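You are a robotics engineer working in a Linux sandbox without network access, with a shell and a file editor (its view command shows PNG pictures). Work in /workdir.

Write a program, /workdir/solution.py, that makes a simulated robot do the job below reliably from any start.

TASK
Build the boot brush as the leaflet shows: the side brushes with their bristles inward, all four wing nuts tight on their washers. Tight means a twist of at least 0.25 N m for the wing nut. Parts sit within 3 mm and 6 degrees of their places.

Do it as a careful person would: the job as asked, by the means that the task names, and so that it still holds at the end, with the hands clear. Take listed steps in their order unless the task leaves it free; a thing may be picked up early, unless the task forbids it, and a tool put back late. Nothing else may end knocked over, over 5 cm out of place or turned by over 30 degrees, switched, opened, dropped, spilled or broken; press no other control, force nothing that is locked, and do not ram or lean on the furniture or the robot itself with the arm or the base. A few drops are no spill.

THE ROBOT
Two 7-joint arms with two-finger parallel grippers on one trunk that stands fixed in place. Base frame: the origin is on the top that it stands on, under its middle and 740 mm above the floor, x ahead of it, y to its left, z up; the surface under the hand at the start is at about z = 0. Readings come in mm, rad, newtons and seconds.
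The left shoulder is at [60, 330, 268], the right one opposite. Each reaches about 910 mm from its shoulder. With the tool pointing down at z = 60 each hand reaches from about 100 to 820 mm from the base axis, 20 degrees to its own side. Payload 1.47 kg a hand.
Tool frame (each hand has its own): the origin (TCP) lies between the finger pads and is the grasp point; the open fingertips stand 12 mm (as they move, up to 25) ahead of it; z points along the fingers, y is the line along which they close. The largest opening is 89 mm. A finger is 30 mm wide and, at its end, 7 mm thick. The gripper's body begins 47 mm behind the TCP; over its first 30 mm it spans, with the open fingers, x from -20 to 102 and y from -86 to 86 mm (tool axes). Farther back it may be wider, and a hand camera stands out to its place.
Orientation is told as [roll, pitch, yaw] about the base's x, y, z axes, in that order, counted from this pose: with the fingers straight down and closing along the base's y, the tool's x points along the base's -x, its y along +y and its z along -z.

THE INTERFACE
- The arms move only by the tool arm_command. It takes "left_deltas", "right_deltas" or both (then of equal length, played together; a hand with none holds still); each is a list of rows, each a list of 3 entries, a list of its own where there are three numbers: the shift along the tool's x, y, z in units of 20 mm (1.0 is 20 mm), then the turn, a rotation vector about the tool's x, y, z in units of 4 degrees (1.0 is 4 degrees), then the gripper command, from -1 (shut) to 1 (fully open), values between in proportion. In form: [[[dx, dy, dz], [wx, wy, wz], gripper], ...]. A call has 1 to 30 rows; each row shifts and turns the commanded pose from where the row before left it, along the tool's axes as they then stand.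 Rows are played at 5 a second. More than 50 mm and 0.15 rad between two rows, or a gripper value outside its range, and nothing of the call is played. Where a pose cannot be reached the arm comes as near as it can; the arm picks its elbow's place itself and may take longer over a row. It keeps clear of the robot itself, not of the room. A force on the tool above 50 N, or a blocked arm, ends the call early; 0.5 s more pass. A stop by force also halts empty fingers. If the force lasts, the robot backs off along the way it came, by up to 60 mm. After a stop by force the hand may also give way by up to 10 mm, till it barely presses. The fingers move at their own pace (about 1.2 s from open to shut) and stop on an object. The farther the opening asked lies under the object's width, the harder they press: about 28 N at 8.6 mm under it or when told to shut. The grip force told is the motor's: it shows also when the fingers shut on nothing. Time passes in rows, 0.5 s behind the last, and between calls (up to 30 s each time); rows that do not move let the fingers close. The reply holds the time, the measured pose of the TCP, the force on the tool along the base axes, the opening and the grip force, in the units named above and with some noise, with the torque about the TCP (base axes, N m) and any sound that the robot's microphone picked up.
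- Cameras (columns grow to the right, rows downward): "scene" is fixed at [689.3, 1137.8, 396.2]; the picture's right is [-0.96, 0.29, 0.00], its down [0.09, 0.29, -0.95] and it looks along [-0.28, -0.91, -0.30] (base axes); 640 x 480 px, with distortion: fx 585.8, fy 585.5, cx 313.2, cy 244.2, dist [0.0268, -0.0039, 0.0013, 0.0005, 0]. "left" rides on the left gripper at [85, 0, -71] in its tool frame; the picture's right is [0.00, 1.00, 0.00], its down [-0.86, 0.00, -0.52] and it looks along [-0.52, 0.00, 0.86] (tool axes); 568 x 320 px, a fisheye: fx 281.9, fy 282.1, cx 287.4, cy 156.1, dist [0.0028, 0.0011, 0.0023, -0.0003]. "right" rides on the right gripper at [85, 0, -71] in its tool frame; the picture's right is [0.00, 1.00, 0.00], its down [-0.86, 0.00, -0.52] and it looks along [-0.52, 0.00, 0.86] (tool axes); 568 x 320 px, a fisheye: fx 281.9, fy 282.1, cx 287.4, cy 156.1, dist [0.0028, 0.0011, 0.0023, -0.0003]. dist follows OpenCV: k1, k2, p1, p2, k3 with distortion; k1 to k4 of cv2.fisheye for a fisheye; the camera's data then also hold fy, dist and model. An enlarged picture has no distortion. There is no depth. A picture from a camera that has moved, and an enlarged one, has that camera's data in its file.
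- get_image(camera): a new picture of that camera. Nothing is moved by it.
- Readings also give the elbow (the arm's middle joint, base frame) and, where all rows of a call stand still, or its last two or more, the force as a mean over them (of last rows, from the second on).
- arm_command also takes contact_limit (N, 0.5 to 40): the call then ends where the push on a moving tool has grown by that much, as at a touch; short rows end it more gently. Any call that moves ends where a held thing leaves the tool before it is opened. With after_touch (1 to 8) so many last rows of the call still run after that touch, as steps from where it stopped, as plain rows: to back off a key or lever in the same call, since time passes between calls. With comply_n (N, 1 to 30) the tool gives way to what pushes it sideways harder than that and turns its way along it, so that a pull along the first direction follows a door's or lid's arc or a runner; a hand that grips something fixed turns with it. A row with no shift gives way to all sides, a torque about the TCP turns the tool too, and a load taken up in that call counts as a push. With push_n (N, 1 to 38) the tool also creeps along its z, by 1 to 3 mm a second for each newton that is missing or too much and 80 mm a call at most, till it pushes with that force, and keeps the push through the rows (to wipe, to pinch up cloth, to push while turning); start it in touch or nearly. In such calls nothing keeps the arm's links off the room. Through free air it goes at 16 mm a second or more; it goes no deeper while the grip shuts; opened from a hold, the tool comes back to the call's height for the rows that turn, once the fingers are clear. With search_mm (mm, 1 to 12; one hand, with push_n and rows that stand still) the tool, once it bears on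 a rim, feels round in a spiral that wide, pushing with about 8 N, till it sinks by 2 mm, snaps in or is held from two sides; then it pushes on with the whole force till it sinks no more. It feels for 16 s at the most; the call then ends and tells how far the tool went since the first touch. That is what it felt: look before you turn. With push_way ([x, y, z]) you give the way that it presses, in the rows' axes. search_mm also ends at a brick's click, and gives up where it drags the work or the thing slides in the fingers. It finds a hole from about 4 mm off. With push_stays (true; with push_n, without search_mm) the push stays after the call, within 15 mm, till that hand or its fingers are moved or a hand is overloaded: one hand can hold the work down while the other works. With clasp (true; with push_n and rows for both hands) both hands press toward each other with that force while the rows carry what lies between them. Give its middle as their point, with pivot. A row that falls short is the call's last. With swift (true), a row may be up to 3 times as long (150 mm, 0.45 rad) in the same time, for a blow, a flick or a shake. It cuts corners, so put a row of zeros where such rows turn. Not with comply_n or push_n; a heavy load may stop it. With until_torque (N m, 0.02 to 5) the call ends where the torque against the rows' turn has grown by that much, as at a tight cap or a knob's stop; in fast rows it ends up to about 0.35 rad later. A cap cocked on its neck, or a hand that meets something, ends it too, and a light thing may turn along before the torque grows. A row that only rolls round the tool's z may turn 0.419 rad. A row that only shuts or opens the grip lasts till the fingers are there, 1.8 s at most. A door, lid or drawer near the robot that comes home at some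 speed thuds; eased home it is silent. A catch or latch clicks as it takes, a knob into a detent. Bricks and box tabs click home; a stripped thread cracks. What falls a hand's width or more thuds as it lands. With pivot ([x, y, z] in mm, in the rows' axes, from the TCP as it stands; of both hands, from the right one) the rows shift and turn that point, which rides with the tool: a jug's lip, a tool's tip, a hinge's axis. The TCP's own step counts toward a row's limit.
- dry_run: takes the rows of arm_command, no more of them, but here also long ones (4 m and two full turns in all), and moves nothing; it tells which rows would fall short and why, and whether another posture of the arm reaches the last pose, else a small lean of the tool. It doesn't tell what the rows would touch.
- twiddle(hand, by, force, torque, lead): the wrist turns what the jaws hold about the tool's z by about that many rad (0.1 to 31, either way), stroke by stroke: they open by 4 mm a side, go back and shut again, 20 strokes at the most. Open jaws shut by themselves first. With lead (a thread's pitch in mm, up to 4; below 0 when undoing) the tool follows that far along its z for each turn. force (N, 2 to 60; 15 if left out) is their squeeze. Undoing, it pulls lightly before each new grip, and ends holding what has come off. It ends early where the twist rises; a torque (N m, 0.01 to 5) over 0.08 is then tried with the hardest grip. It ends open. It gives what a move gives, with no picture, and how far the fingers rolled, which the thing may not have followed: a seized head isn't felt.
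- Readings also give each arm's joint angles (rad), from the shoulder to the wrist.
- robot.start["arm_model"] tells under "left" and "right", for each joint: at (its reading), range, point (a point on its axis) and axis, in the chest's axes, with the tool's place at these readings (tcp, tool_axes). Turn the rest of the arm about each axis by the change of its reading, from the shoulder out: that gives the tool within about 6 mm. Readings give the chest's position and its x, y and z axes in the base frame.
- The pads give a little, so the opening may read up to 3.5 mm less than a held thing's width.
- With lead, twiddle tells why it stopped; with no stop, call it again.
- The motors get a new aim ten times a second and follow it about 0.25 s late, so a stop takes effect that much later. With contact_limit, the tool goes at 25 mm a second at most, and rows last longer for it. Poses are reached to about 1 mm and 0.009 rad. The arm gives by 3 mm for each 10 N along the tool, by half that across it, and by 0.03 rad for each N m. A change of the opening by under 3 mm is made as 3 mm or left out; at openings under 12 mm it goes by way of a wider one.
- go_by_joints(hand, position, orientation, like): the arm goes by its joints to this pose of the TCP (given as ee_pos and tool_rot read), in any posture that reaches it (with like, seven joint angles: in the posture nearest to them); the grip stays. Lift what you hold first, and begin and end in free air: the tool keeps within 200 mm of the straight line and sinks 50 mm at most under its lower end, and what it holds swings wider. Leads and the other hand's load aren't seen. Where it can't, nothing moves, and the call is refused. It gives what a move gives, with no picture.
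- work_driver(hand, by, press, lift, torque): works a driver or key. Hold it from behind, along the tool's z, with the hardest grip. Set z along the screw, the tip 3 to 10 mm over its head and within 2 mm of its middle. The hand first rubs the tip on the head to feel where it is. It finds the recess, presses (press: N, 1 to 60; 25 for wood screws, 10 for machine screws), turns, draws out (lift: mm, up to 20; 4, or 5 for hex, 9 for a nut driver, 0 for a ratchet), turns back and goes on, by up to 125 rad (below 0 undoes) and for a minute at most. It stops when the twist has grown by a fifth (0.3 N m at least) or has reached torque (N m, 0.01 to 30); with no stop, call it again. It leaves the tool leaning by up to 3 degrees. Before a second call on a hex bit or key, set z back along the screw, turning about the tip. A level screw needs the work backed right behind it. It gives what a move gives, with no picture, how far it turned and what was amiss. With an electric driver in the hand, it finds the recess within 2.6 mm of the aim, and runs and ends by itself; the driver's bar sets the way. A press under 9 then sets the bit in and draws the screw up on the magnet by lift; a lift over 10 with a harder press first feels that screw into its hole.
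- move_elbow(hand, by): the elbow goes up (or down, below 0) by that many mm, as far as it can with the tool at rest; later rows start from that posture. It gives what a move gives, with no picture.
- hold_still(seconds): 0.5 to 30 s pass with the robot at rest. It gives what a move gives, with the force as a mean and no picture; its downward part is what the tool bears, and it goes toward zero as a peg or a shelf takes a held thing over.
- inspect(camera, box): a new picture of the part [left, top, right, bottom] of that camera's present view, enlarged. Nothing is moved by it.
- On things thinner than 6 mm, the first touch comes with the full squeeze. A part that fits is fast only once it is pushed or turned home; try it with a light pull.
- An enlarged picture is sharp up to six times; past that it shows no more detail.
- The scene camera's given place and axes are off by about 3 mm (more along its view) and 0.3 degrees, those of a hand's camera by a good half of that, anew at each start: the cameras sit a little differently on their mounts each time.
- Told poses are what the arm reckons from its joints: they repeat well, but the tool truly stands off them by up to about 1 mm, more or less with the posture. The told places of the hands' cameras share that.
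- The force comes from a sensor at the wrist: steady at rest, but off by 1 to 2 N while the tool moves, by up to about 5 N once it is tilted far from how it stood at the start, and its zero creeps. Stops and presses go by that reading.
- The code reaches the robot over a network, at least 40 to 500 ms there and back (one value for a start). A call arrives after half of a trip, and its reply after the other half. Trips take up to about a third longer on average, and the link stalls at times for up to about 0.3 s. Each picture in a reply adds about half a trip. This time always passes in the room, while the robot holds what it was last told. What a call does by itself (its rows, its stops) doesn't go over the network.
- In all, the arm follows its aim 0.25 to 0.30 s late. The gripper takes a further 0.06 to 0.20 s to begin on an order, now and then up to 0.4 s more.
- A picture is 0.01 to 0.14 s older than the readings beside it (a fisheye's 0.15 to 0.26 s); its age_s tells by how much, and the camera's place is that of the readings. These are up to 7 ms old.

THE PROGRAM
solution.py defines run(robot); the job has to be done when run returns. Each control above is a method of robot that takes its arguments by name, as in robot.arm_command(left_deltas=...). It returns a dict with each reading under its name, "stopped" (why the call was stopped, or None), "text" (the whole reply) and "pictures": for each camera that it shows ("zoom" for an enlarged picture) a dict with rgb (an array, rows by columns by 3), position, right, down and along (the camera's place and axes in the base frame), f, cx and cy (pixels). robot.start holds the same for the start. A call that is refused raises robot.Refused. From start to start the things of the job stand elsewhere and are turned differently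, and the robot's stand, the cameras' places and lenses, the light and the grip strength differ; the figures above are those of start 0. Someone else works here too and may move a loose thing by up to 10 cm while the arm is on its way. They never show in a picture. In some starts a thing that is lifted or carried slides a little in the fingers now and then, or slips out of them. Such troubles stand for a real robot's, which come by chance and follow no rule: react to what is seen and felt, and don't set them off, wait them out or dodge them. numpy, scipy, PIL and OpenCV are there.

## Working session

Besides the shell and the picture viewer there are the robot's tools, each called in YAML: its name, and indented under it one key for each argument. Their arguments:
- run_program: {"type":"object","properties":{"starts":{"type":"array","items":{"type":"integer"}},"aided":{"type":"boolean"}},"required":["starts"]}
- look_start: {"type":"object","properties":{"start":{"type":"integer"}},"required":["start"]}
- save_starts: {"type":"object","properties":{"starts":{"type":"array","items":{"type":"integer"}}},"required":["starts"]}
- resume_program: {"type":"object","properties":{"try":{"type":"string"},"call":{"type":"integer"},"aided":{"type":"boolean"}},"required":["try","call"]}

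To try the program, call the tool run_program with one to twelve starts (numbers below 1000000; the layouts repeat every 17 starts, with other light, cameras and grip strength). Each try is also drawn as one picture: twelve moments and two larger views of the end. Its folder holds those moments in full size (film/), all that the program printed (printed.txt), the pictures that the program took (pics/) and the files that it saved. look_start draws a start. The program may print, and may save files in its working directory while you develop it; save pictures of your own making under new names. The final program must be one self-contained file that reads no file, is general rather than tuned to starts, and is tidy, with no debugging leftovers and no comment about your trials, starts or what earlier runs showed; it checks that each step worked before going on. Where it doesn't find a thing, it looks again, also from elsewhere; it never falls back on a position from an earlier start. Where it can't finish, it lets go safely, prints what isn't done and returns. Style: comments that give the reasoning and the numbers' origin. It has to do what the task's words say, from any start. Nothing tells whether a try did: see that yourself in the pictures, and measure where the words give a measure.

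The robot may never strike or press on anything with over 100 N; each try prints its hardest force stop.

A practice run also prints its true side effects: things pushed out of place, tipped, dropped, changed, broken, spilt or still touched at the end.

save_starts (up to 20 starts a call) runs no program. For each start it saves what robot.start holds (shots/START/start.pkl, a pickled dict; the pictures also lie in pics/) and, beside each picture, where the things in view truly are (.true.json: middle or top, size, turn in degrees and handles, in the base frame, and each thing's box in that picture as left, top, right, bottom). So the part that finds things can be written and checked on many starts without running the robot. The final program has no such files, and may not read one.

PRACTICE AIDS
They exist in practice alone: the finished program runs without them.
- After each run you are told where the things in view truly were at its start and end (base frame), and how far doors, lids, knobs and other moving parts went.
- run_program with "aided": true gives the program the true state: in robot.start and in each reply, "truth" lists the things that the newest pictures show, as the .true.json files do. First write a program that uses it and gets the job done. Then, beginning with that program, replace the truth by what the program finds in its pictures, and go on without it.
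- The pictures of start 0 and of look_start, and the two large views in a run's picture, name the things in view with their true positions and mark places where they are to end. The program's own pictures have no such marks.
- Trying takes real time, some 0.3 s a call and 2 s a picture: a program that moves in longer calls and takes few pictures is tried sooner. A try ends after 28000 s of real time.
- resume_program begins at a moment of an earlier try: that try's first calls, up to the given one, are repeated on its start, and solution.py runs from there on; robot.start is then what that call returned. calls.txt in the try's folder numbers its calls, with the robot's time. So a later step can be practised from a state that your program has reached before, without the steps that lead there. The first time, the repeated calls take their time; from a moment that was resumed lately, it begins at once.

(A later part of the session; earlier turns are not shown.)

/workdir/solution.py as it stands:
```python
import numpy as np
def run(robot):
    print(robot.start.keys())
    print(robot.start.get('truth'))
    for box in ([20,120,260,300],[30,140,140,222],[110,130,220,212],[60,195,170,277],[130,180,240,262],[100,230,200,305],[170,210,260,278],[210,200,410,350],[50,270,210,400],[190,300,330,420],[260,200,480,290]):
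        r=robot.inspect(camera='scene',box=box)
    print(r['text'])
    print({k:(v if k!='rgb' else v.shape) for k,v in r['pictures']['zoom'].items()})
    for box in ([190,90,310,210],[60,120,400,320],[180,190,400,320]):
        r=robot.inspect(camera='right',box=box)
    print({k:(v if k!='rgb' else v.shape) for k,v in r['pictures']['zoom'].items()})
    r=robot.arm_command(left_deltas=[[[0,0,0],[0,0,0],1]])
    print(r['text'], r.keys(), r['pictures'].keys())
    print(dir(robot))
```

View /tmp/l.png

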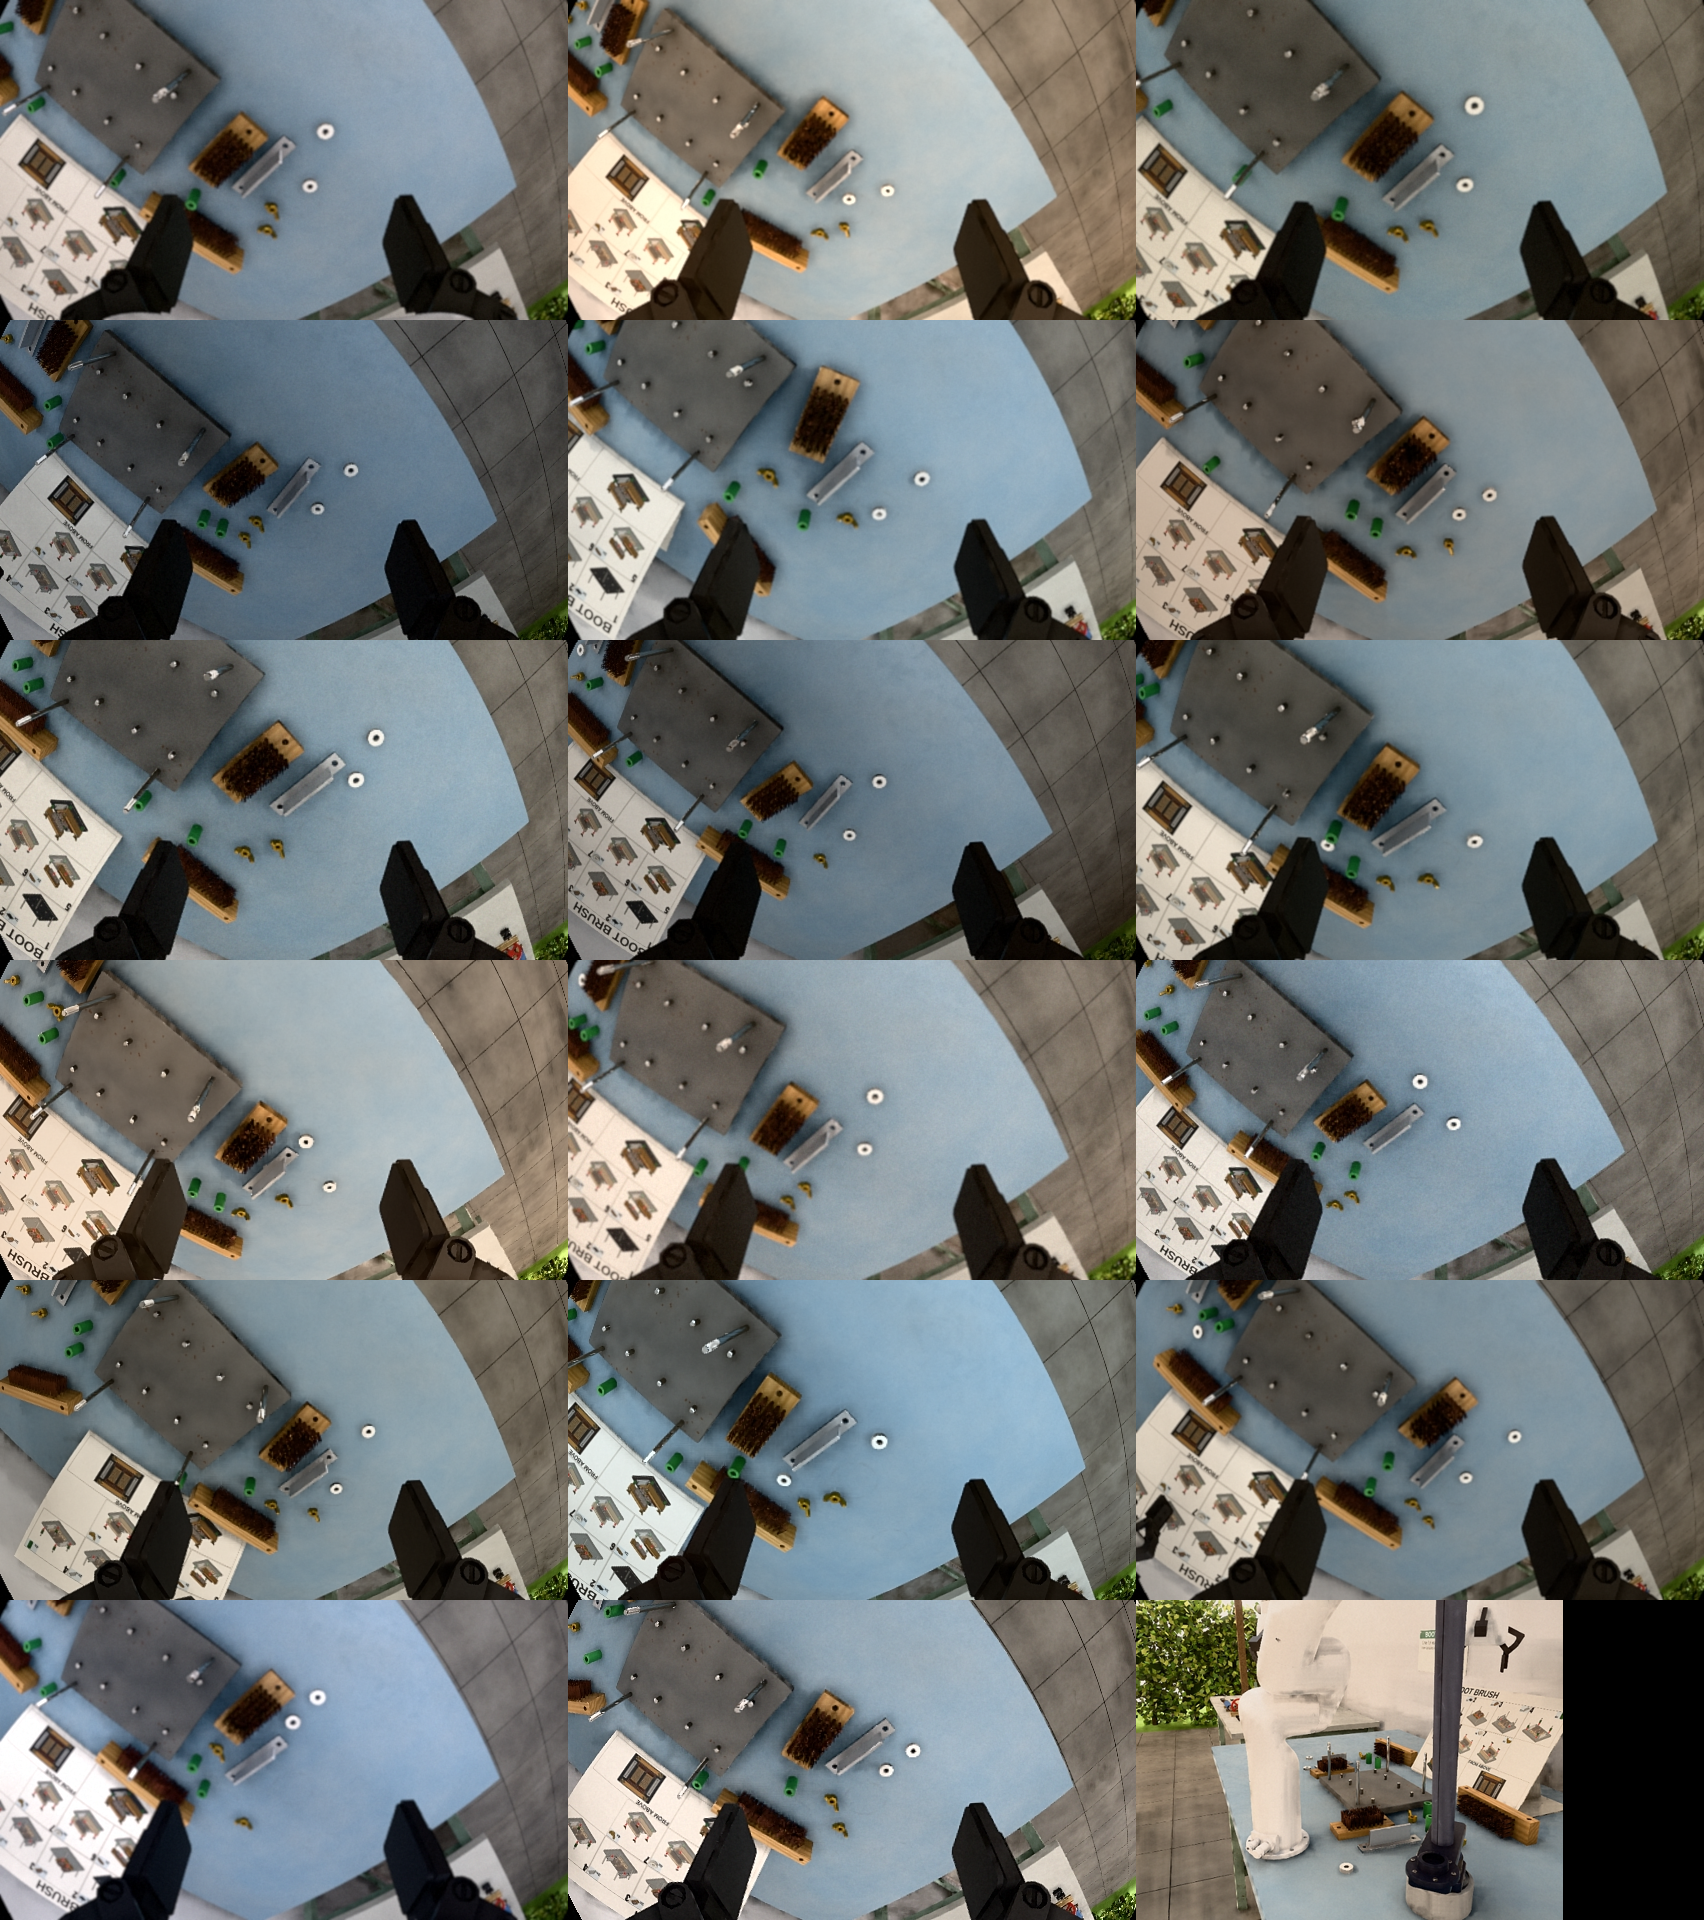

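```bash
cd /workdir; cat > dev/lib0.py <<'E'
import numpy as np, pickle, time
from scipy.spatial.transform import Rotation as Ro
np.set_printoptions(precision=2,suppress=True,linewidth=150)
R0=np.diag([-1.,1,-1])
def Rz(a): return Ro.from_rotvec([0,0,a]).as_matrix()
def down(yaw,tilt=0): return Rz(np.radians(yaw))@R0@Ro.from_rotvec([0,np.radians(tilt),0]).as_matrix()
class B:
    def __init__(s,robot):
        s.r=robot; s.last=robot.start; s.g={h:robot.start[h+'_opening']/88.8*2-1 for h in('left','right')}; s.log=[]
    def call(s,name,**k):
        r=getattr(s.r,name)(**k)
        if 'left_ee_pos' in r: s.last=r
        return r
    def pose(s,h): return np.array(s.last[h+'_ee_pos']),Ro.from_euler('xyz',s.last[h+'_tool_rot']).as_matrix()@R0
    def rows(s,h,p,R,step=40,g=None,ang=.14):
        p0,Rc=s.pose(h); p=np.array(p,float)
        if R is None: R=Rc
        w=Ro.from_matrix(Rc.T@R).as_rotvec()
        n=int(max(1,np.ceil(np.linalg.norm(p-p0)/step),np.ceil(np.linalg.norm(w)/ang)))
        rows=[]
        for i in range(n):
            rows.append([list(Rc.T@(p-p0)/n/20),list(np.degrees(w/n)/4),float(np.clip(s.g[h],-1,1))])
            Rc=Rc@Ro.from_rotvec(w/n).as_matrix()
        return rows
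    def move(s,h,p,R=None,step=40,open=None,**k):
        if open is not None: s.g[h]=open/88.8*2-1
        rows=s.rows(h,p,R,step)
        for i in range(0,len(rows),30):
            r=s.call('arm_command',**{h+'_deltas':rows[i:i+30]},**k)
            if r['stopped']: print('STOP',r['stopped']); break
        return r
    def grip(s,h,open):
        s.g[h]=open/88.8*2-1
        return s.call('arm_command',**{h+'_deltas':[[[0,0,0],[0,0,0],s.g[h]]]})
    def pic(s,h,box=None,tag=''):
        r=s.r.get_image(camera=h) if box is None else s.r.inspect(camera=h,box=[float(b) for b in box])
        p=list(r['pictures'].values())[0]; p=dict(p); p['tag']=tag; p['hand']=h; p['state']={k:v for k,v in s.last.items() if k not in('pictures','text')}; p['truth']=r.get('truth')
        s.log.append(p); return p
    def zoomat(s,h,X,half=47,tag=''):
        if h=='scene':
            c=s.r.start['pictures']['scene']; d=np.array(X)-c['position']; z=d@c['along']
            u,v=c['cx']+c['f']*(d@c['right'])/z,c['cy']+c['f']*(d@c['down'])/z
            return s.pic(h,[u-half*4/3,v-half,u+half*4/3,v+half],tag)
        p,R=s.pose(h); d=R.T@(np.array(X)-p)-[85,0,-71]
        x,y,z=d@[0,1,0],d@[-.8566,0,-.516],d@[-.516,0,.8566]
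        r=np.hypot(x,y); th=np.arctan2(r,z); u,v=287.4+282*th*x/r,156.1+282*th*y/r
        return s.pic(h,[u-half,v-half,u+half,v+half],tag)
    def show(s,h,tag=''):
        r=s.last; print(tag,r['time_s'],r[h+'_ee_pos'],r[h+'_tool_rot'],'F',r[h+'_wrist_force'],'T',r[h+'_torque'],'op',r[h+'_opening'],r[h+'_gripper_force'],'q',r[h+'_joint angles'],r['stopped'])
    def save(s,name='log.pkl'): pickle.dump(s.log,open(name,'wb'))
E
cat > /tmp/e.py <<'E'
def run(robot):
    import os,sys; print(os.getcwd(),os.path.exists('/workdir/dev/lib0.py'))
    b=B(robot)
    try:
        t=time.time()
        b.move('right',[330,-200,350],down(0)); b.show('right'); print(time.time()-t)
        b.move('right',[330,-200,350],down(0)); b.show('right')
        # calibration views round the base
        c=np.array([407,230,0.])
        for yaw in (0,-45,-135,135,45):
            R=down(yaw,-31)
            cam=c+[0,0,380]
            p=cam-R@[85,0,-71]
            t=time.time()
            r=b.call('go_by_joints',hand='left',position=list(p),orientation=list(Ro.from_matrix(R@R0).as_euler('xyz')),like=b.last['left_joint angles']); b.show('left',yaw); print(p,time.time()-t)
            t=time.time()
            b.pic('left',tag='top'); print(time.time()-t); t=time.time()
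            r=b.pic('left',[137,6,437,306],tag='topz'); print(time.time()-t)
    except robot.Refused as e: print('refused',e)
    b.save()
E
cat dev/lib0.py /tmp/e.py > solution.py
```

```text
(no output)
```

run_program:
  starts: [0]
  aided: true

```text
start 0: the program ran to its end; ended at 19 s after 17 calls; force stops 0; side effects: none; picture: runs/003_start0/film.png
truly, at the start (base frame, mm): boot brush base middle [407.0, 230.0, 66.0], turned -135.0 degrees; sole brush middle [540.0, 398.0, 22.0], turned -136.0 degrees; mud scraper middle [571.0, 452.0, 20.0], turned -132.0 degrees; side brush middle [701.0, 326.0, 25.0], turned 46.0 degrees; sole brush middle [249.0, 109.0, 22.0], turned -129.0 degrees; mud scraper middle [117.0, 125.0, 20.0], turned -133.0 degrees; side brush middle [317.0, -91.0, 25.0], turned 41.0 degrees; green spacer middle [587.0, 189.0, 18.0], turned -129.0 degrees; thick washer middle [506.0, 547.0, 4.0], turned -132.0 degrees; green spacer middle [626.0, 331.0, 18.0], turned -157.0 degrees; thick washer middle [606.0, 528.0, 4.0], turned -127.0 degrees; green spacer middle [435.0, 40.0, 18.0], turned -122.0 degrees; thick washer middle [107.0, 50.0, 4.0], turned -125.0 degrees; green spacer middle [281.0, -5.0, 18.0], turned -111.0 degrees; thick washer middle [145.0, 172.0, 4.0], turned -157.0 degrees; wing nut middle [708.0, 455.0, 11.0], turned -122.0 degrees
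truly, at the end (base frame, mm): boot brush base middle [407.0, 230.0, 66.0], turned -135.0 degrees; sole brush middle [540.0, 398.0, 22.0], turned -136.0 degrees; mud scraper middle [571.0, 452.0, 20.0], turned -132.0 degrees; side brush middle [701.0, 326.0, 25.0], turned 46.0 degrees; sole brush middle [249.0, 109.0, 22.0], turned -129.0 degrees; mud scraper middle [117.0, 125.0, 20.0], turned -133.0 degrees; side brush middle [317.0, -91.0, 25.0], turned 41.0 degrees; green spacer middle [587.0, 189.0, 18.0], turned -129.0 degrees; thick washer middle [506.0, 547.0, 4.0], turned -132.0 degrees; green spacer middle [626.0, 331.0, 18.0], turned -157.0 degrees; thick washer middle [606.0, 528.0, 4.0], turned -127.0 degrees; green spacer middle [435.0, 40.0, 18.0], turned -122.0 degrees; thick washer middle [107.0, 50.0, 4.0], turned -125.0 degrees; green spacer middle [281.0, -5.0, 18.0], turned -111.0 degrees; thick washer middle [145.0, 172.0, 4.0], turned -157.0 degrees; wing nut middle [708.0, 455.0, 11.0], turned -122.0 degrees
/workdir/runs/003_start0 True
 3.0 [331.1, -199.5, 350.3] [0.0, 0.002, 0.0] F [0.0, 0.1, 0.4] T [-0.01, -0.01, 0.0] op 88.8 0.0 q [0.567, -0.599, -0.082, 2.225, -0.045, 1.517, -2.639] None
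1.460435390472412
 3.8 [329.7, -200.3, 350.4] [0.0, 0.002, 0.0] F [0.2, 0.1, 0.4] T [-0.01, 0.02, 0.0] op 88.8 0.1 q [0.567, -0.604, -0.082, 2.229, -0.047, 1.517, -2.639] None
0 6.0 [516.9, 230.6, 362.9] [0.002, -0.543, -0.001] F [0.7, 0.0, 0.3] T [-0.01, 0.11, 0.01] op 88.8 0.2 q [-0.78, -0.681, 0.817, 2.243, 0.59, 0.89, 2.93] None
[516.43 230.   362.92] 1.0590109825134277
1.07844877243042
0.7418663501739502
-45 8.8 [484.2, 153.3, 363.0] [-0.002, -0.539, -0.782] F [-0.1, 0.2, -0.7] T [-0.06, -0.06, 0.01] op 88.8 0.1 q [-0.175, -0.461, 0.387, 2.236, 0.569, 0.934, 2.323] None
[484.38 152.62 362.92] 1.0827126502990723
0.5864987373352051
0.5351791381835938
-135 11.5 [329.1, 152.7, 362.7] [0.002, -0.539, -2.356] F [-1.1, 0.4, -0.6] T [-0.08, -0.09, 0.1] op 88.8 0.1 q [0.84, -0.421, -0.48, 2.072, 0.311, 1.649, 1.194] None
[329.62 152.62 362.92] 1.032949686050415
0.7652411460876465
0.6611084938049316
135 14.4 [330.3, 307.5, 362.7] [0.005, -0.541, 2.356] F [0.1, 0.5, 1.3] T [-0.15, -0.05, 0.04] op 88.8 0.1 q [2.183, -1.196, -0.894, 1.829, -0.616, 2.541, 0.614] None
[329.62 307.38 362.92] 1.117504596710205
0.6152172088623047
0.5708723068237305
45 18.4 [484.6, 307.7, 363.0] [-0.002, -0.54, 0.787] F [1.2, 0.0, 1.3] T [-0.07, 0.21, 0.08] op 88.8 0.1 q [0.908, -0.485, -0.483, 2.173, -0.761, 1.292, -1.724] None
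[484.38 307.38 362.92] 1.5505638122558594
0.7431600093841553
0.6409814357757568
```

```bash
cd /workdir; cat > dev/mont.py <<'E'
import sys,pickle,numpy as np,cv2
def mont(ims,out,cols=3,size=None,labels=None):
    if size: ims=[cv2.resize(i,None,fx=size/max(i.shape[:2]),fy=size/max(i.shape[:2]),interpolation=cv2.INTER_AREA) for i in ims]
    h=max(i.shape[0] for i in ims); w=max(i.shape[1] for i in ims); cols=min(cols,len(ims))
    W=np.zeros((h*((len(ims)+cols-1)//cols),w*cols,3),np.uint8)
    for k,i in enumerate(ims):
        if i.ndim==2: i=np.dstack([i]*3)
        i=np.ascontiguousarray(np.clip(i,0,255).astype(np.uint8))
        if labels is not None: cv2.putText(i,str(labels[k]),(3,14),0,.5,(255,255,0),1)
        W[h*(k//cols):h*(k//cols)+i.shape[0],w*(k%cols):w*(k%cols)+i.shape[1]]=i
    cv2.imwrite(out,W[...,::-1])
if __name__=='__main__':
    L=pickle.load(open(sys.argv[1]+'/log.pkl','rb')); idx=eval(sys.argv[2]) if len(sys.argv)>2 else range(len(L))
    mont([L[i]['rgb'] for i in idx],'/tmp/m.png',int(sys.argv[3]) if len(sys.argv)>3 else 3,int(sys.argv[4]) if len(sys.argv)>4 else None,[f"{i} {L[i]['tag']}" for i in idx])
E
python3 dev/mont.py runs/003_start0 "[0,1,3,5,7,9]"
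```

```text
(no output)
```

View /tmp/m.png

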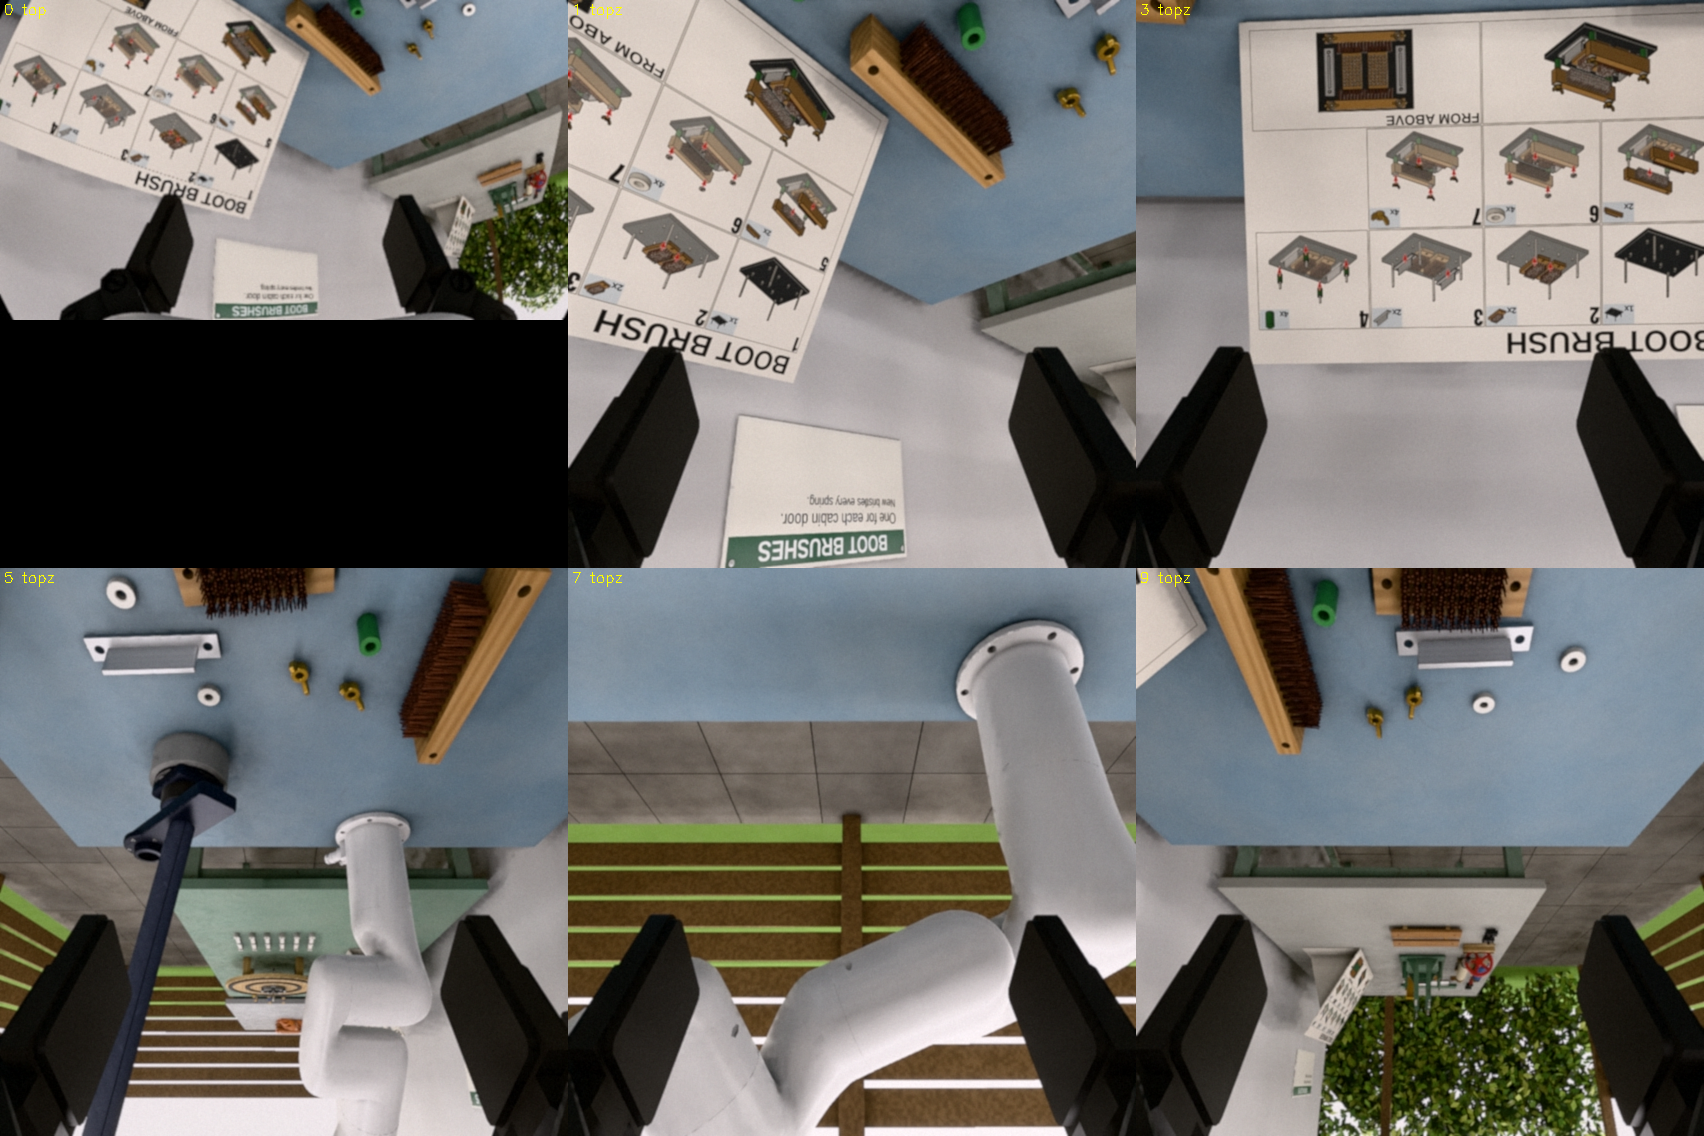

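```bash
cd /workdir; cat > /tmp/e.py <<'E'
def run(robot):
    b=B(robot)
    def go(h,p,R):
        r=b.call('go_by_joints',hand=h,position=list(map(float,p)),orientation=list(Ro.from_matrix(R@R0).as_euler('xyz')),like=b.last[h+'_joint angles']); b.call('hold_still',seconds=.5); b.show(h); 
    def over(c,yaw,z,tilt=31):
        R=down(yaw,tilt); go('left',np.array([c[0],c[1],z])-R@[85,0,-71],R)
    try:
        b.move('right',[330,-250,350],down(0)); b.show('right')
        for i in range(3): b.call('hold_still',seconds=.5); b.show('right')
        for i in range(3): b.call('arm_command',right_deltas=[[[0,0,0],[0,0,0],1]]); b.show('right')
        c=np.array([407,230,0.])
        for yaw in (45,-45,-135,135):
            try: over(c,yaw,380)
            except robot.Refused as e: print('refused',e); continue
            b.pic('left',tag='top')
            b.pic('left',[137,6,437,306],tag='topz')
            u=np.array([1,1,0])/2**.5; v=np.array([-1,1,0])/2**.5
            if yaw in(45,-135):
              for su in(-1,1):
                for sv in(-1,1):
                    b.zoomat('left',c+su*u*90+sv*v*72+[0,0,50],60,tag='corner')
        for nm,X,z,half in (('sole',[540,398,15],280,80),('scr',[571,452,10],280,80),('side',[701,326,40],350,110),('nut',[708,455,10],200,47),('wash',[506,547,8],200,47),('spacer',[626,331,30],220,47)):
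            try: over(X,45,z)
            except robot.Refused as e: print('refused',e); continue
            b.zoomat('left',X,half,tag=nm)
    except robot.Refused as e: print('refused',e)
    b.save()
E
cat dev/lib0.py /tmp/e.py > solution.py
```

```text
(no output)
```

run_program:
  starts: [0]
  aided: true

```text
start 0: the program ran to its end; ended at 42 s after 45 calls; force stops 0; side effects: none; picture: runs/004_start0/film.png
truly, at the start (base frame, mm): boot brush base middle [407.0, 230.0, 66.0], turned -135.0 degrees; sole brush middle [540.0, 398.0, 22.0], turned -136.0 degrees; mud scraper middle [571.0, 452.0, 20.0], turned -132.0 degrees; side brush middle [701.0, 326.0, 25.0], turned 46.0 degrees; sole brush middle [249.0, 109.0, 22.0], turned -129.0 degrees; mud scraper middle [117.0, 125.0, 20.0], turned -133.0 degrees; side brush middle [317.0, -91.0, 25.0], turned 41.0 degrees; green spacer middle [587.0, 189.0, 18.0], turned -129.0 degrees; thick washer middle [506.0, 547.0, 4.0], turned -132.0 degrees; green spacer middle [626.0, 331.0, 18.0], turned -157.0 degrees; thick washer middle [606.0, 528.0, 4.0], turned -127.0 degrees; green spacer middle [435.0, 40.0, 18.0], turned -122.0 degrees; thick washer middle [107.0, 50.0, 4.0], turned -125.0 degrees; green spacer middle [281.0, -5.0, 18.0], turned -111.0 degrees; thick washer middle [145.0, 172.0, 4.0], turned -157.0 degrees; wing nut middle [708.0, 455.0, 11.0], turned -122.0 degrees
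truly, at the end (base frame, mm): boot brush base middle [407.0, 230.0, 66.0], turned -135.0 degrees; sole brush middle [540.0, 398.0, 22.0], turned -136.0 degrees; mud scraper middle [614.0, 439.0, 20.0], turned -132.0 degrees; side brush middle [701.0, 326.0, 25.0], turned 46.0 degrees; sole brush middle [249.0, 109.0, 22.0], turned -129.0 degrees; mud scraper middle [117.0, 125.0, 20.0], turned -133.0 degrees; side brush middle [317.0, -91.0, 25.0], turned 41.0 degrees; green spacer middle [587.0, 189.0, 18.0], turned -129.0 degrees; thick washer middle [506.0, 547.0, 4.0], turned -132.0 degrees; green spacer middle [626.0, 331.0, 18.0], turned -157.0 degrees; thick washer middle [606.0, 528.0, 4.0], turned -127.0 degrees; green spacer middle [435.0, 40.0, 18.0], turned -122.0 degrees; thick washer middle [107.0, 50.0, 4.0], turned -125.0 degrees; green spacer middle [281.0, -5.0, 18.0], turned -111.0 degrees; thick washer middle [145.0, 172.0, 4.0], turned -157.0 degrees; wing nut middle [708.0, 455.0, 11.0], turned -122.0 degrees
 3.2 [331.2, -249.3, 349.5] [0.0, 0.002, -0.002] F [-0.2, 0.2, 0.4] T [-0.01, -0.04, 0.01] op 88.8 0.2 q [0.517, -0.668, -0.152, 2.265, -0.093, 1.541, -2.74] None
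 4.3 [330.9, -248.8, 349.9] [0.0, 0.002, 0.0] F [-0.1, 0.1, 0.3] T [-0.02, -0.02, 0.01] op 88.8 0.0 q [0.517, -0.668, -0.15, 2.265, -0.093, 1.541, -2.738] None
 5.5 [330.9, -248.8, 349.9] [0.0, 0.002, 0.0] F [0.1, 0.3, 0.3] T [-0.04, 0.01, 0.01] op 88.8 0.1 q [0.517, -0.668, -0.15, 2.265, -0.093, 1.541, -2.738] None
 6.7 [330.9, -248.8, 349.9] [0.0, 0.002, 0.0] F [0.0, 0.3, 0.4] T [-0.03, 0.0, 0.01] op 88.8 0.0 q [0.517, -0.668, -0.15, 2.265, -0.093, 1.541, -2.738] None
 8.3 [330.6, -249.7, 349.8] [0.0, 0.002, 0.0] F [0.0, 0.0, 0.3] T [0.0, -0.01, 0.0] op 88.8 0.0 q [0.517, -0.672, -0.152, 2.267, -0.094, 1.543, -2.74] None
 9.2 [330.6, -249.6, 349.7] [0.0, 0.002, 0.0] F [-0.2, -0.1, 0.3] T [0.01, -0.03, 0.0] op 88.8 0.1 q [0.517, -0.67, -0.152, 2.265, -0.094, 1.543, -2.74] None
 10.1 [330.6, -249.6, 349.7] [0.0, 0.002, 0.0] F [-0.1, 0.0, 0.4] T [0.01, -0.02, 0.0] op 88.8 0.0 q [0.517, -0.67, -0.152, 2.267, -0.094, 1.543, -2.74] None
 13.4 [432.8, 255.2, 275.6] [0.0, 0.538, 0.783] F [-1.0, 0.4, -0.4] T [-0.09, -0.09, 0.08] op 88.8 0.2 q [-2.016, -1.237, 1.124, 1.812, 1.073, 2.431, 3.061] None
 18.1 [432.4, 204.7, 274.9] [-0.002, 0.543, -0.784] F [0.3, 0.6, 1.2] T [-0.15, -0.03, 0.06] op 88.8 0.1 q [-1.592, -0.403, 1.826, 1.73, 0.087, 1.77, 2.52] None
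 22.0 [381.1, 204.8, 275.2] [0.0, 0.543, -2.354] F [1.3, 0.2, 1.1] T [-0.1, 0.22, 0.06] op 88.8 0.1 q [-1.426, 0.791, 2.409, 2.426, -0.986, 1.642, 2.068] None
 27.7 [381.6, 255.3, 275.5] [-0.002, 0.538, 2.353] F [-0.1, 0.0, -0.8] T [-0.05, -0.06, 0.01] op 88.8 0.1 q [-1.861, 1.511, 2.29, 2.684, -0.963, 1.279, 0.145] None
 32.6 [565.7, 423.6, 174.9] [-0.002, 0.538, 0.787] F [-1.2, 0.5, -0.5] T [-0.08, -0.11, 0.1] op 88.8 0.1 q [-1.061, 1.422, 1.752, 1.29, -0.962, 2.019, -1.929] None
 35.3 [596.8, 477.6, 175.7] [-0.003, 0.543, 0.787] F [-1.1, 0.4, -0.6] T [-0.1, -0.09, 0.09] op 88.8 0.0 q [-0.899, 1.316, 1.567, 0.911, -0.922, 2.07, -2.18] None
refused it found no way there; nothing moved
refused it found no way there; nothing moved
 38.4 [531.6, 573.0, 94.9] [0.002, 0.541, 0.789] F [-1.2, 0.5, -0.4] T [-0.09, -0.11, 0.1] op 88.8 0.0 q [-1.206, 1.37, 1.47, 1.176, -0.962, 1.946, -2.323] None
 41.4 [651.5, 356.7, 115.1] [0.003, 0.541, 0.789] F [-1.3, 0.6, -0.7] T [-0.12, -0.12, 0.12] op 88.8 0.0 q [-0.632, 1.319, 1.309, 0.85, -0.756, 1.85, -2.114] None
```

```bash
cd /workdir; python3 dev/mont.py runs/004_start0 "[1,2,5,9,16,17,18,19,7]"
```

```text
(no output)
```

View /tmp/m.png

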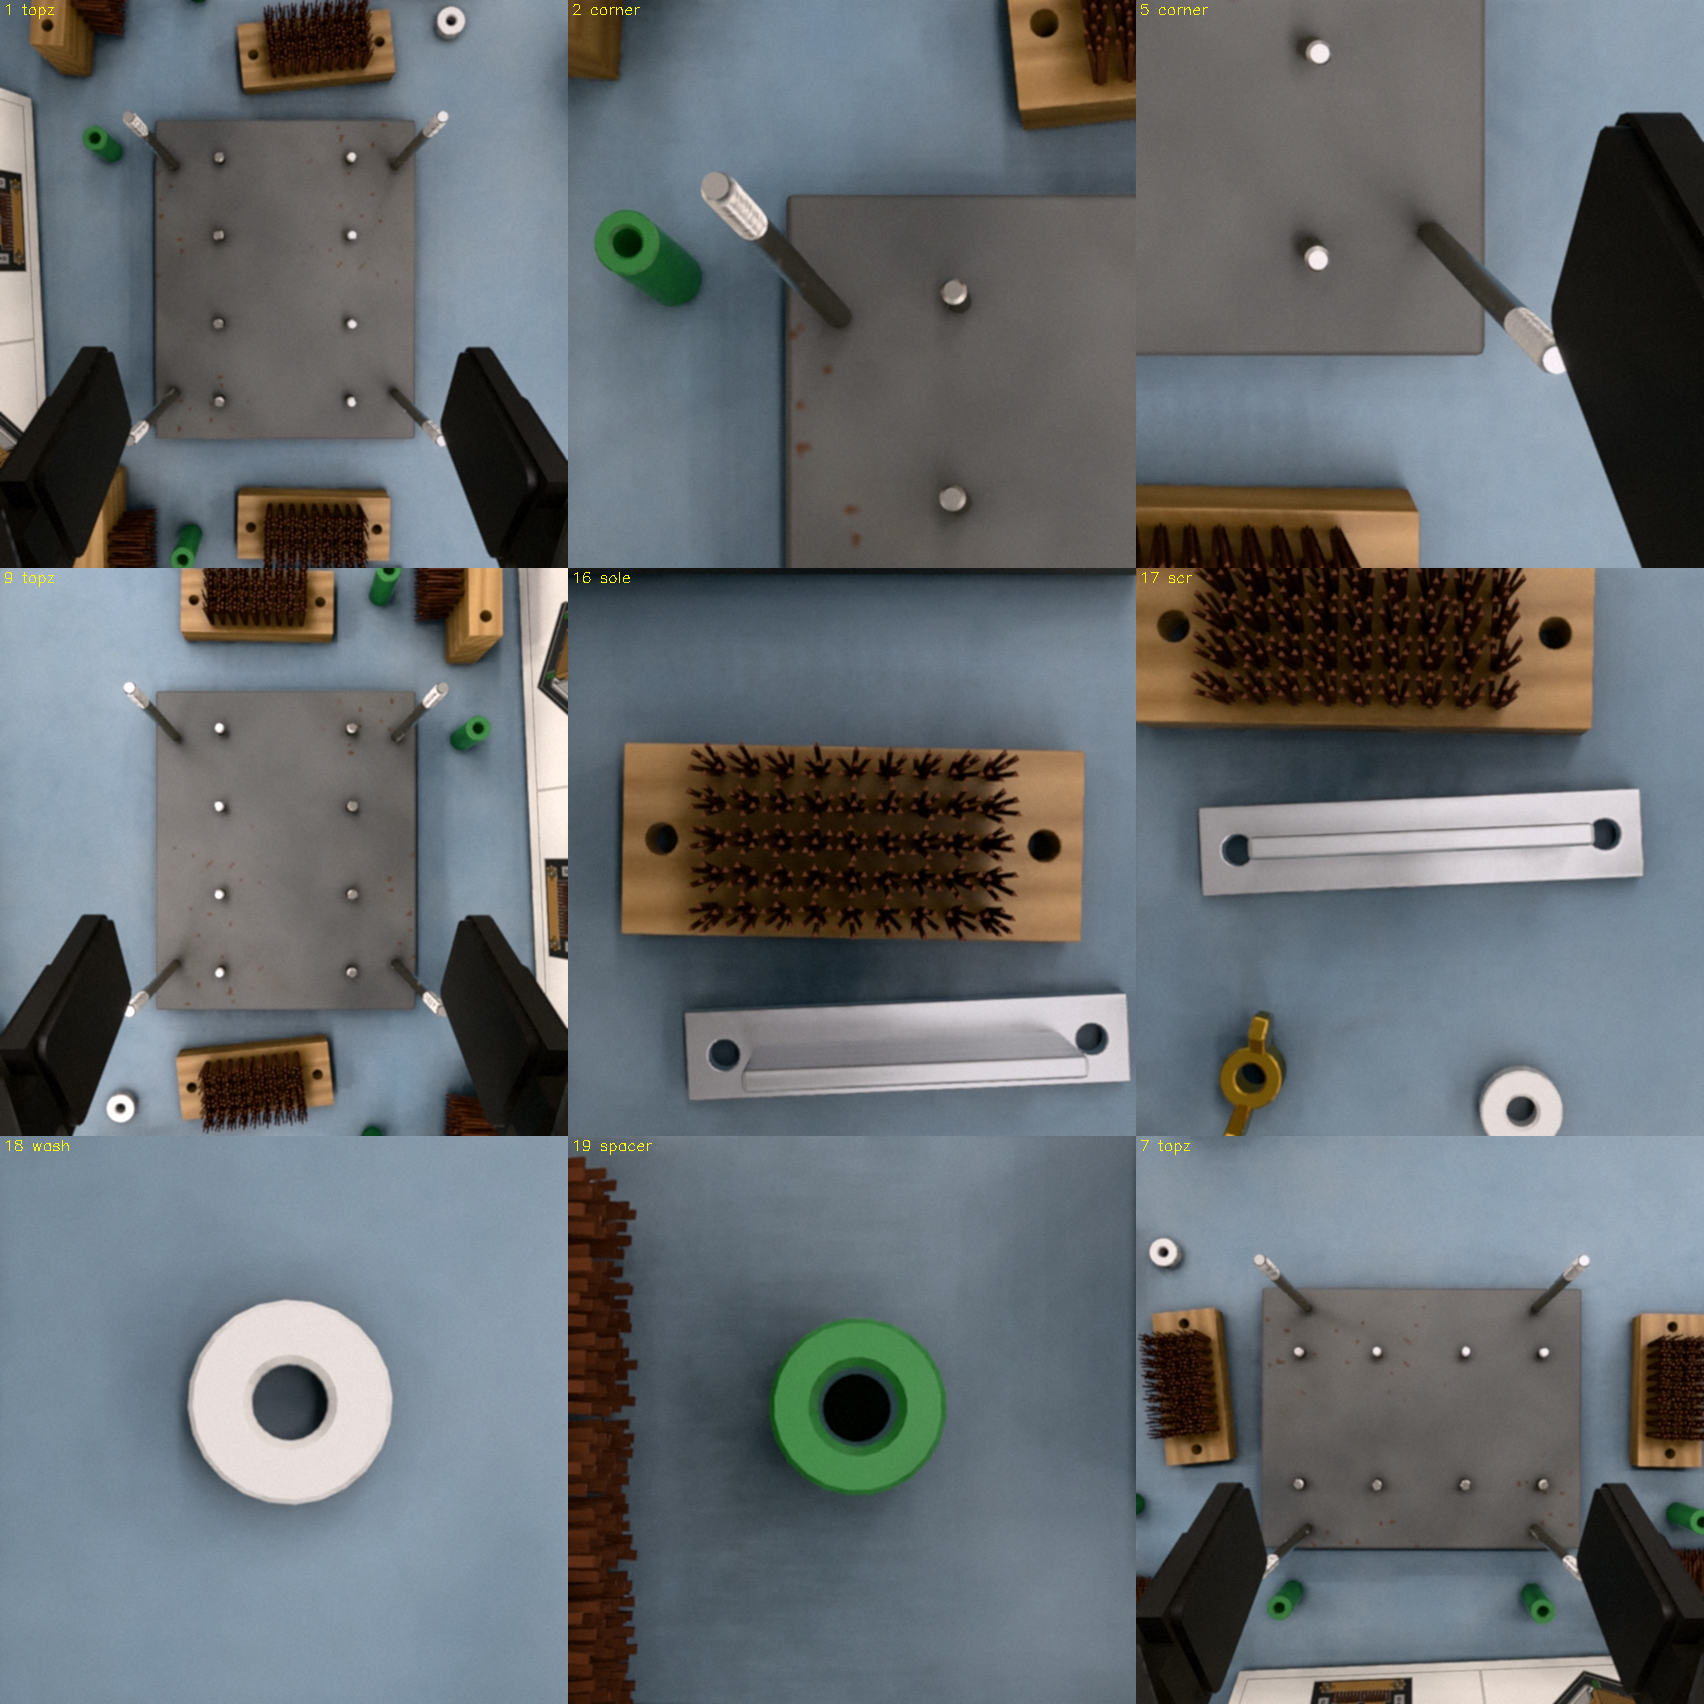

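```bash
cd /workdir; cat > dev/geo.py <<'E'
import numpy as np,cv2,pickle,json
np.set_printoptions(precision=2,suppress=True,linewidth=150)
def proj(p,X):
    d=np.asarray(X,float)-p['position']; x,y,z=d@np.array(p['right']),d@np.array(p['down']),d@np.array(p['along'])
    return np.stack([p['cx']+p['f']*x/z,p['cy']+p['f']*y/z],-1)
def ray(p,u,v): return np.array(p['along'])+(u-p['cx'])/p['f']*np.array(p['right'])+(v-p['cy'])/p['f']*np.array(p['down'])
def back(p,u,v,z):
    r=ray(p,u,v); return p['position']+r*(z-p['position'][2])/r[2]
def tri(obs):
    A=0;b=0
    for p,u,v in obs:
        r=ray(p,u,v); r/=np.linalg.norm(r); M=np.eye(3)-np.outer(r,r); A=A+M; b=b+M@np.array(p['position'])
    return np.linalg.solve(A,b)
def loadpic(f):
    p=json.load(open(f+'.json')); p={k:(np.array(v) if isinstance(v,list) else v) for k,v in p.items()}; p['rgb']=cv2.imread(f+'.png')[...,::-1].copy(); return p
E
cat > /tmp/m.py <<'E'
import sys; sys.path.insert(0,'dev')
from geo import *
L=pickle.load(open('runs/004_start0/log.pkl','rb'))
p=L[1]; print(p['f'],p['cx'],p['cy'],p['position'])
def loc(X):
    d=X-[407,230,0]; return np.array([(d[0]+d[1])/2**.5,(d[1]-d[0])/2**.5,d[2]])
for u,v in[(155,120),(414,121),(414,438),(155,438)]: print('corner',loc(back(p,u,v,20)))
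for u,v in[(219,157),(351,157),(218,235),(351,235),(219,323),(351,323),(219,401),(351,401)]: print('pin',loc(back(p,u,v,32)))
for u,v in[(128,118),(442,117),(130,440),(440,440)]: print('stud',loc(back(p,u,v,131)))
p=L[16]
P=[back(p,u-568,v-568,16) for u,v in[(626,743),(1084,751),(1081,940),(622,933),(661,838),(1044,846),(645,838),(677,838),(690,838),(1018,846)]]
print([np.linalg.norm(P[a]-P[b]).round(1) for a,b in[(0,1),(1,2),(4,5),(6,7),(8,9)]])
p=L[17]
P=[back(p,u-1136,v-568,5) for u,v in[(1200,808),(1639,789),(1642,876),(1203,895),(1237,850),(1605,834),(1237,834),(1237,866)]]+[back(p,u-1136,v-568,40) for u,v in[(1250,849),(1593,834),(1420,830),(1421,852)]]
print([np.linalg.norm(P[a]-P[b]).round(1) for a,b in[(0,1),(1,2),(4,5),(6,7),(8,9),(10,11)]])
p=L[18]; print(np.diff([back(p,u,265,8)@[-.7071,.7071,0] for u in(188,192,244,252,328,337,388,392)]))
p=L[19]; print(np.diff([back(p,u-568,270,36)@[-.7071,.7071,0] for u in(771,775,809,818,898,907,941,946)]))
# heights from the scene zooms
s=loadpic('runs/002_start0/pics/008_zoom')
def h(s,xy,u,v):
    r=ray(s,u,v); t=((np.array(xy)-s['position'][:2])@r[:2])/(r[:2]@r[:2]); return (s['position']+t*r)
u_=np.array([1,1])/2**.5; v_=np.array([-1,1])/2**.5; c=np.array([407,230])
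print('plate',[h(s,c+135*u_+110*v_,416,v) for v in(404,410,428,438)])
print('stud',[h(s,c+95*u_+92*v_,418,v) for v in(152,200,366)])
print('pin',[h(s,c+102*u_+55*v_,341,v) for v in(335,356)])
E
python3 /tmp/m.py
```

```text
430.6 284.7 284.0 [406.7 229.9 380.9]
corner [-135.59 -108.3    20.  ]
corner [-134.55  108.32   20.  ]
corner [131.1  108.53  20.  ]
corner [ 130.93 -108.97   20.  ]
pin [-101.17  -52.99   32.  ]
pin [-101.07   53.79   32.  ]
pin [-38.11 -53.91  32.  ]
pin [-38.02  53.79  32.  ]
pin [ 33.19 -53.22  32.  ]
pin [33.28 53.79 32.  ]
pin [ 96.52 -53.33  32.  ]
pin [96.6  53.79 32.  ]
stud [-95.14 -90.58 131.  ]
stud [-95.55  91.26 131.  ]
stud [ 91.73 -89.95 131.  ]
stud [ 91.87  90.31 131.  ]
[np.float64(127.6), np.float64(52.7), np.float64(106.8), np.float64(8.9), np.float64(91.5)]
[np.float64(127.9), np.float64(25.3), np.float64(107.2), np.float64(9.3), np.float64(87.3), np.float64(5.6)]
[0.46 5.99 0.92 8.76 1.04 5.88 0.46]
[0.44 3.75 0.99 8.82 0.99 3.75 0.55]
plate [array([423.48, 403.67,  23.61]), array([423.44, 403.69,  20.61]), array([423.33, 403.73,  11.55]), array([423.26, 403.75,   6.49])]
stud [array([409.34, 362.15, 130.28]), array([409.03, 362.26, 106.83]), array([407.91, 362.67,  22.67])]
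pin [array([439.82, 341.14,  33.88]), array([439.81, 341.15,  22.85])]
```

```bash
cd /workdir; cat > /tmp/e.py <<'E'
def run(robot):
    b=B(robot)
    try:
        b.move('right',[330,-250,350],down(0))
        P=np.array([450,680,200.])
        b.move('left',[450,680,300],down(-17)); b.move('left',P,down(-17)); b.show('left')
        b.zoomat('scene',P+[0,0,90],190,'hand')
        b.grip('left',20); b.zoomat('scene',P+[0,0,40],100,'hand20')
        b.move('left',P,down(-107)); b.show('left')
        b.zoomat('scene',P+[0,0,90],190,'hand')
        for o in(0,20,40,60,88.8):
            b.grip('left',o); b.show('left',o); b.zoomat('scene',P+[0,0,30],100,'hand%d'%o)
            b.zoomat('left',P+[0,0,-10],130 if o>30 else 60,'f%d'%o)
        for o in(88.8,60,40,25,10,0):
            b.grip('left',o); b.move('left',[450,680,32],down(-107))
            b.move('left',[450,680,5],down(-107),step=1,contact_limit=3); b.show('left',o)
            b.call('hold_still',seconds=.5); b.show('left',o)
            b.move('left',[450,680,32],down(-107))
        b.move('left',[450,680,150],down(-107))
        b.grip('left',88.8)
        X=np.array([708,455,10.])
        b.move('left',[640,520,150],down(-135))
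        b.zoomat('left',X,47,'nut')
        b.move('left',[708,455,100],down(-135)); b.show('left')
        b.zoomat('left',X,47,'nut')
        b.move('left',[708,455,60],down(-135)); b.show('left')
        b.zoomat('left',X,47,'nut')
        b.move('left',[708,455,60],down(-45)); b.show('left')
        b.zoomat('left',X,47,'nut')
        b.move('left',[708,455,100],down(-45),); b.show('left')
        b.zoomat('scene',X,40,'nut')
    except robot.Refused as e: print('refused',e)
    b.save()
E
cat dev/lib0.py /tmp/e.py > solution.py
```

```text
(no output)
```

run_program:
  starts: [0]
  aided: true

```text
start 0: the program ran to its end; ended at 8 s after 4 calls; force stops 0; side effects: none; picture: runs/005_start0/film.png
truly, at the start (base frame, mm): boot brush base middle [407.0, 230.0, 66.0], turned -135.0 degrees; sole brush middle [540.0, 398.0, 22.0], turned -136.0 degrees; mud scraper middle [571.0, 452.0, 20.0], turned -132.0 degrees; side brush middle [701.0, 326.0, 25.0], turned 46.0 degrees; sole brush middle [249.0, 109.0, 22.0], turned -129.0 degrees; mud scraper middle [117.0, 125.0, 20.0], turned -133.0 degrees; side brush middle [317.0, -91.0, 25.0], turned 41.0 degrees; green spacer middle [587.0, 189.0, 18.0], turned -129.0 degrees; thick washer middle [506.0, 547.0, 4.0], turned -132.0 degrees; green spacer middle [626.0, 331.0, 18.0], turned -157.0 degrees; thick washer middle [606.0, 528.0, 4.0], turned -127.0 degrees; green spacer middle [435.0, 40.0, 18.0], turned -122.0 degrees; thick washer middle [107.0, 50.0, 4.0], turned -125.0 degrees; green spacer middle [281.0, -5.0, 18.0], turned -111.0 degrees; thick washer middle [145.0, 172.0, 4.0], turned -157.0 degrees; wing nut middle [708.0, 455.0, 11.0], turned -122.0 degrees
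truly, at the end (base frame, mm): boot brush base middle [407.0, 230.0, 66.0], turned -135.0 degrees; sole brush middle [540.0, 398.0, 22.0], turned -136.0 degrees; mud scraper middle [571.0, 452.0, 20.0], turned -132.0 degrees; side brush middle [701.0, 326.0, 25.0], turned 46.0 degrees; sole brush middle [249.0, 109.0, 22.0], turned -129.0 degrees; mud scraper middle [117.0, 125.0, 20.0], turned -133.0 degrees; side brush middle [317.0, -91.0, 25.0], turned 41.0 degrees; green spacer middle [587.0, 189.0, 18.0], turned -129.0 degrees; thick washer middle [506.0, 547.0, 4.0], turned -132.0 degrees; green spacer middle [626.0, 331.0, 18.0], turned -157.0 degrees; thick washer middle [606.0, 528.0, 4.0], turned -127.0 degrees; green spacer middle [435.0, 40.0, 18.0], turned -122.0 degrees; thick washer middle [107.0, 50.0, 4.0], turned -125.0 degrees; green spacer middle [281.0, -5.0, 18.0], turned -111.0 degrees; thick washer middle [145.0, 172.0, 4.0], turned -157.0 degrees; wing nut middle [708.0, 455.0, 11.0], turned -122.0 degrees
 7.7 [449.3, 680.9, 199.8] [0.002, -0.001, -0.295] F [-0.1, 0.0, 0.2] T [0.01, 0.0, 0.01] op 88.8 0.0 q [-0.881, 0.204, 0.161, 1.873, -0.035, 1.063, 2.14] None
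refused -4.907302694921327 is not a number from 0 to 480
```

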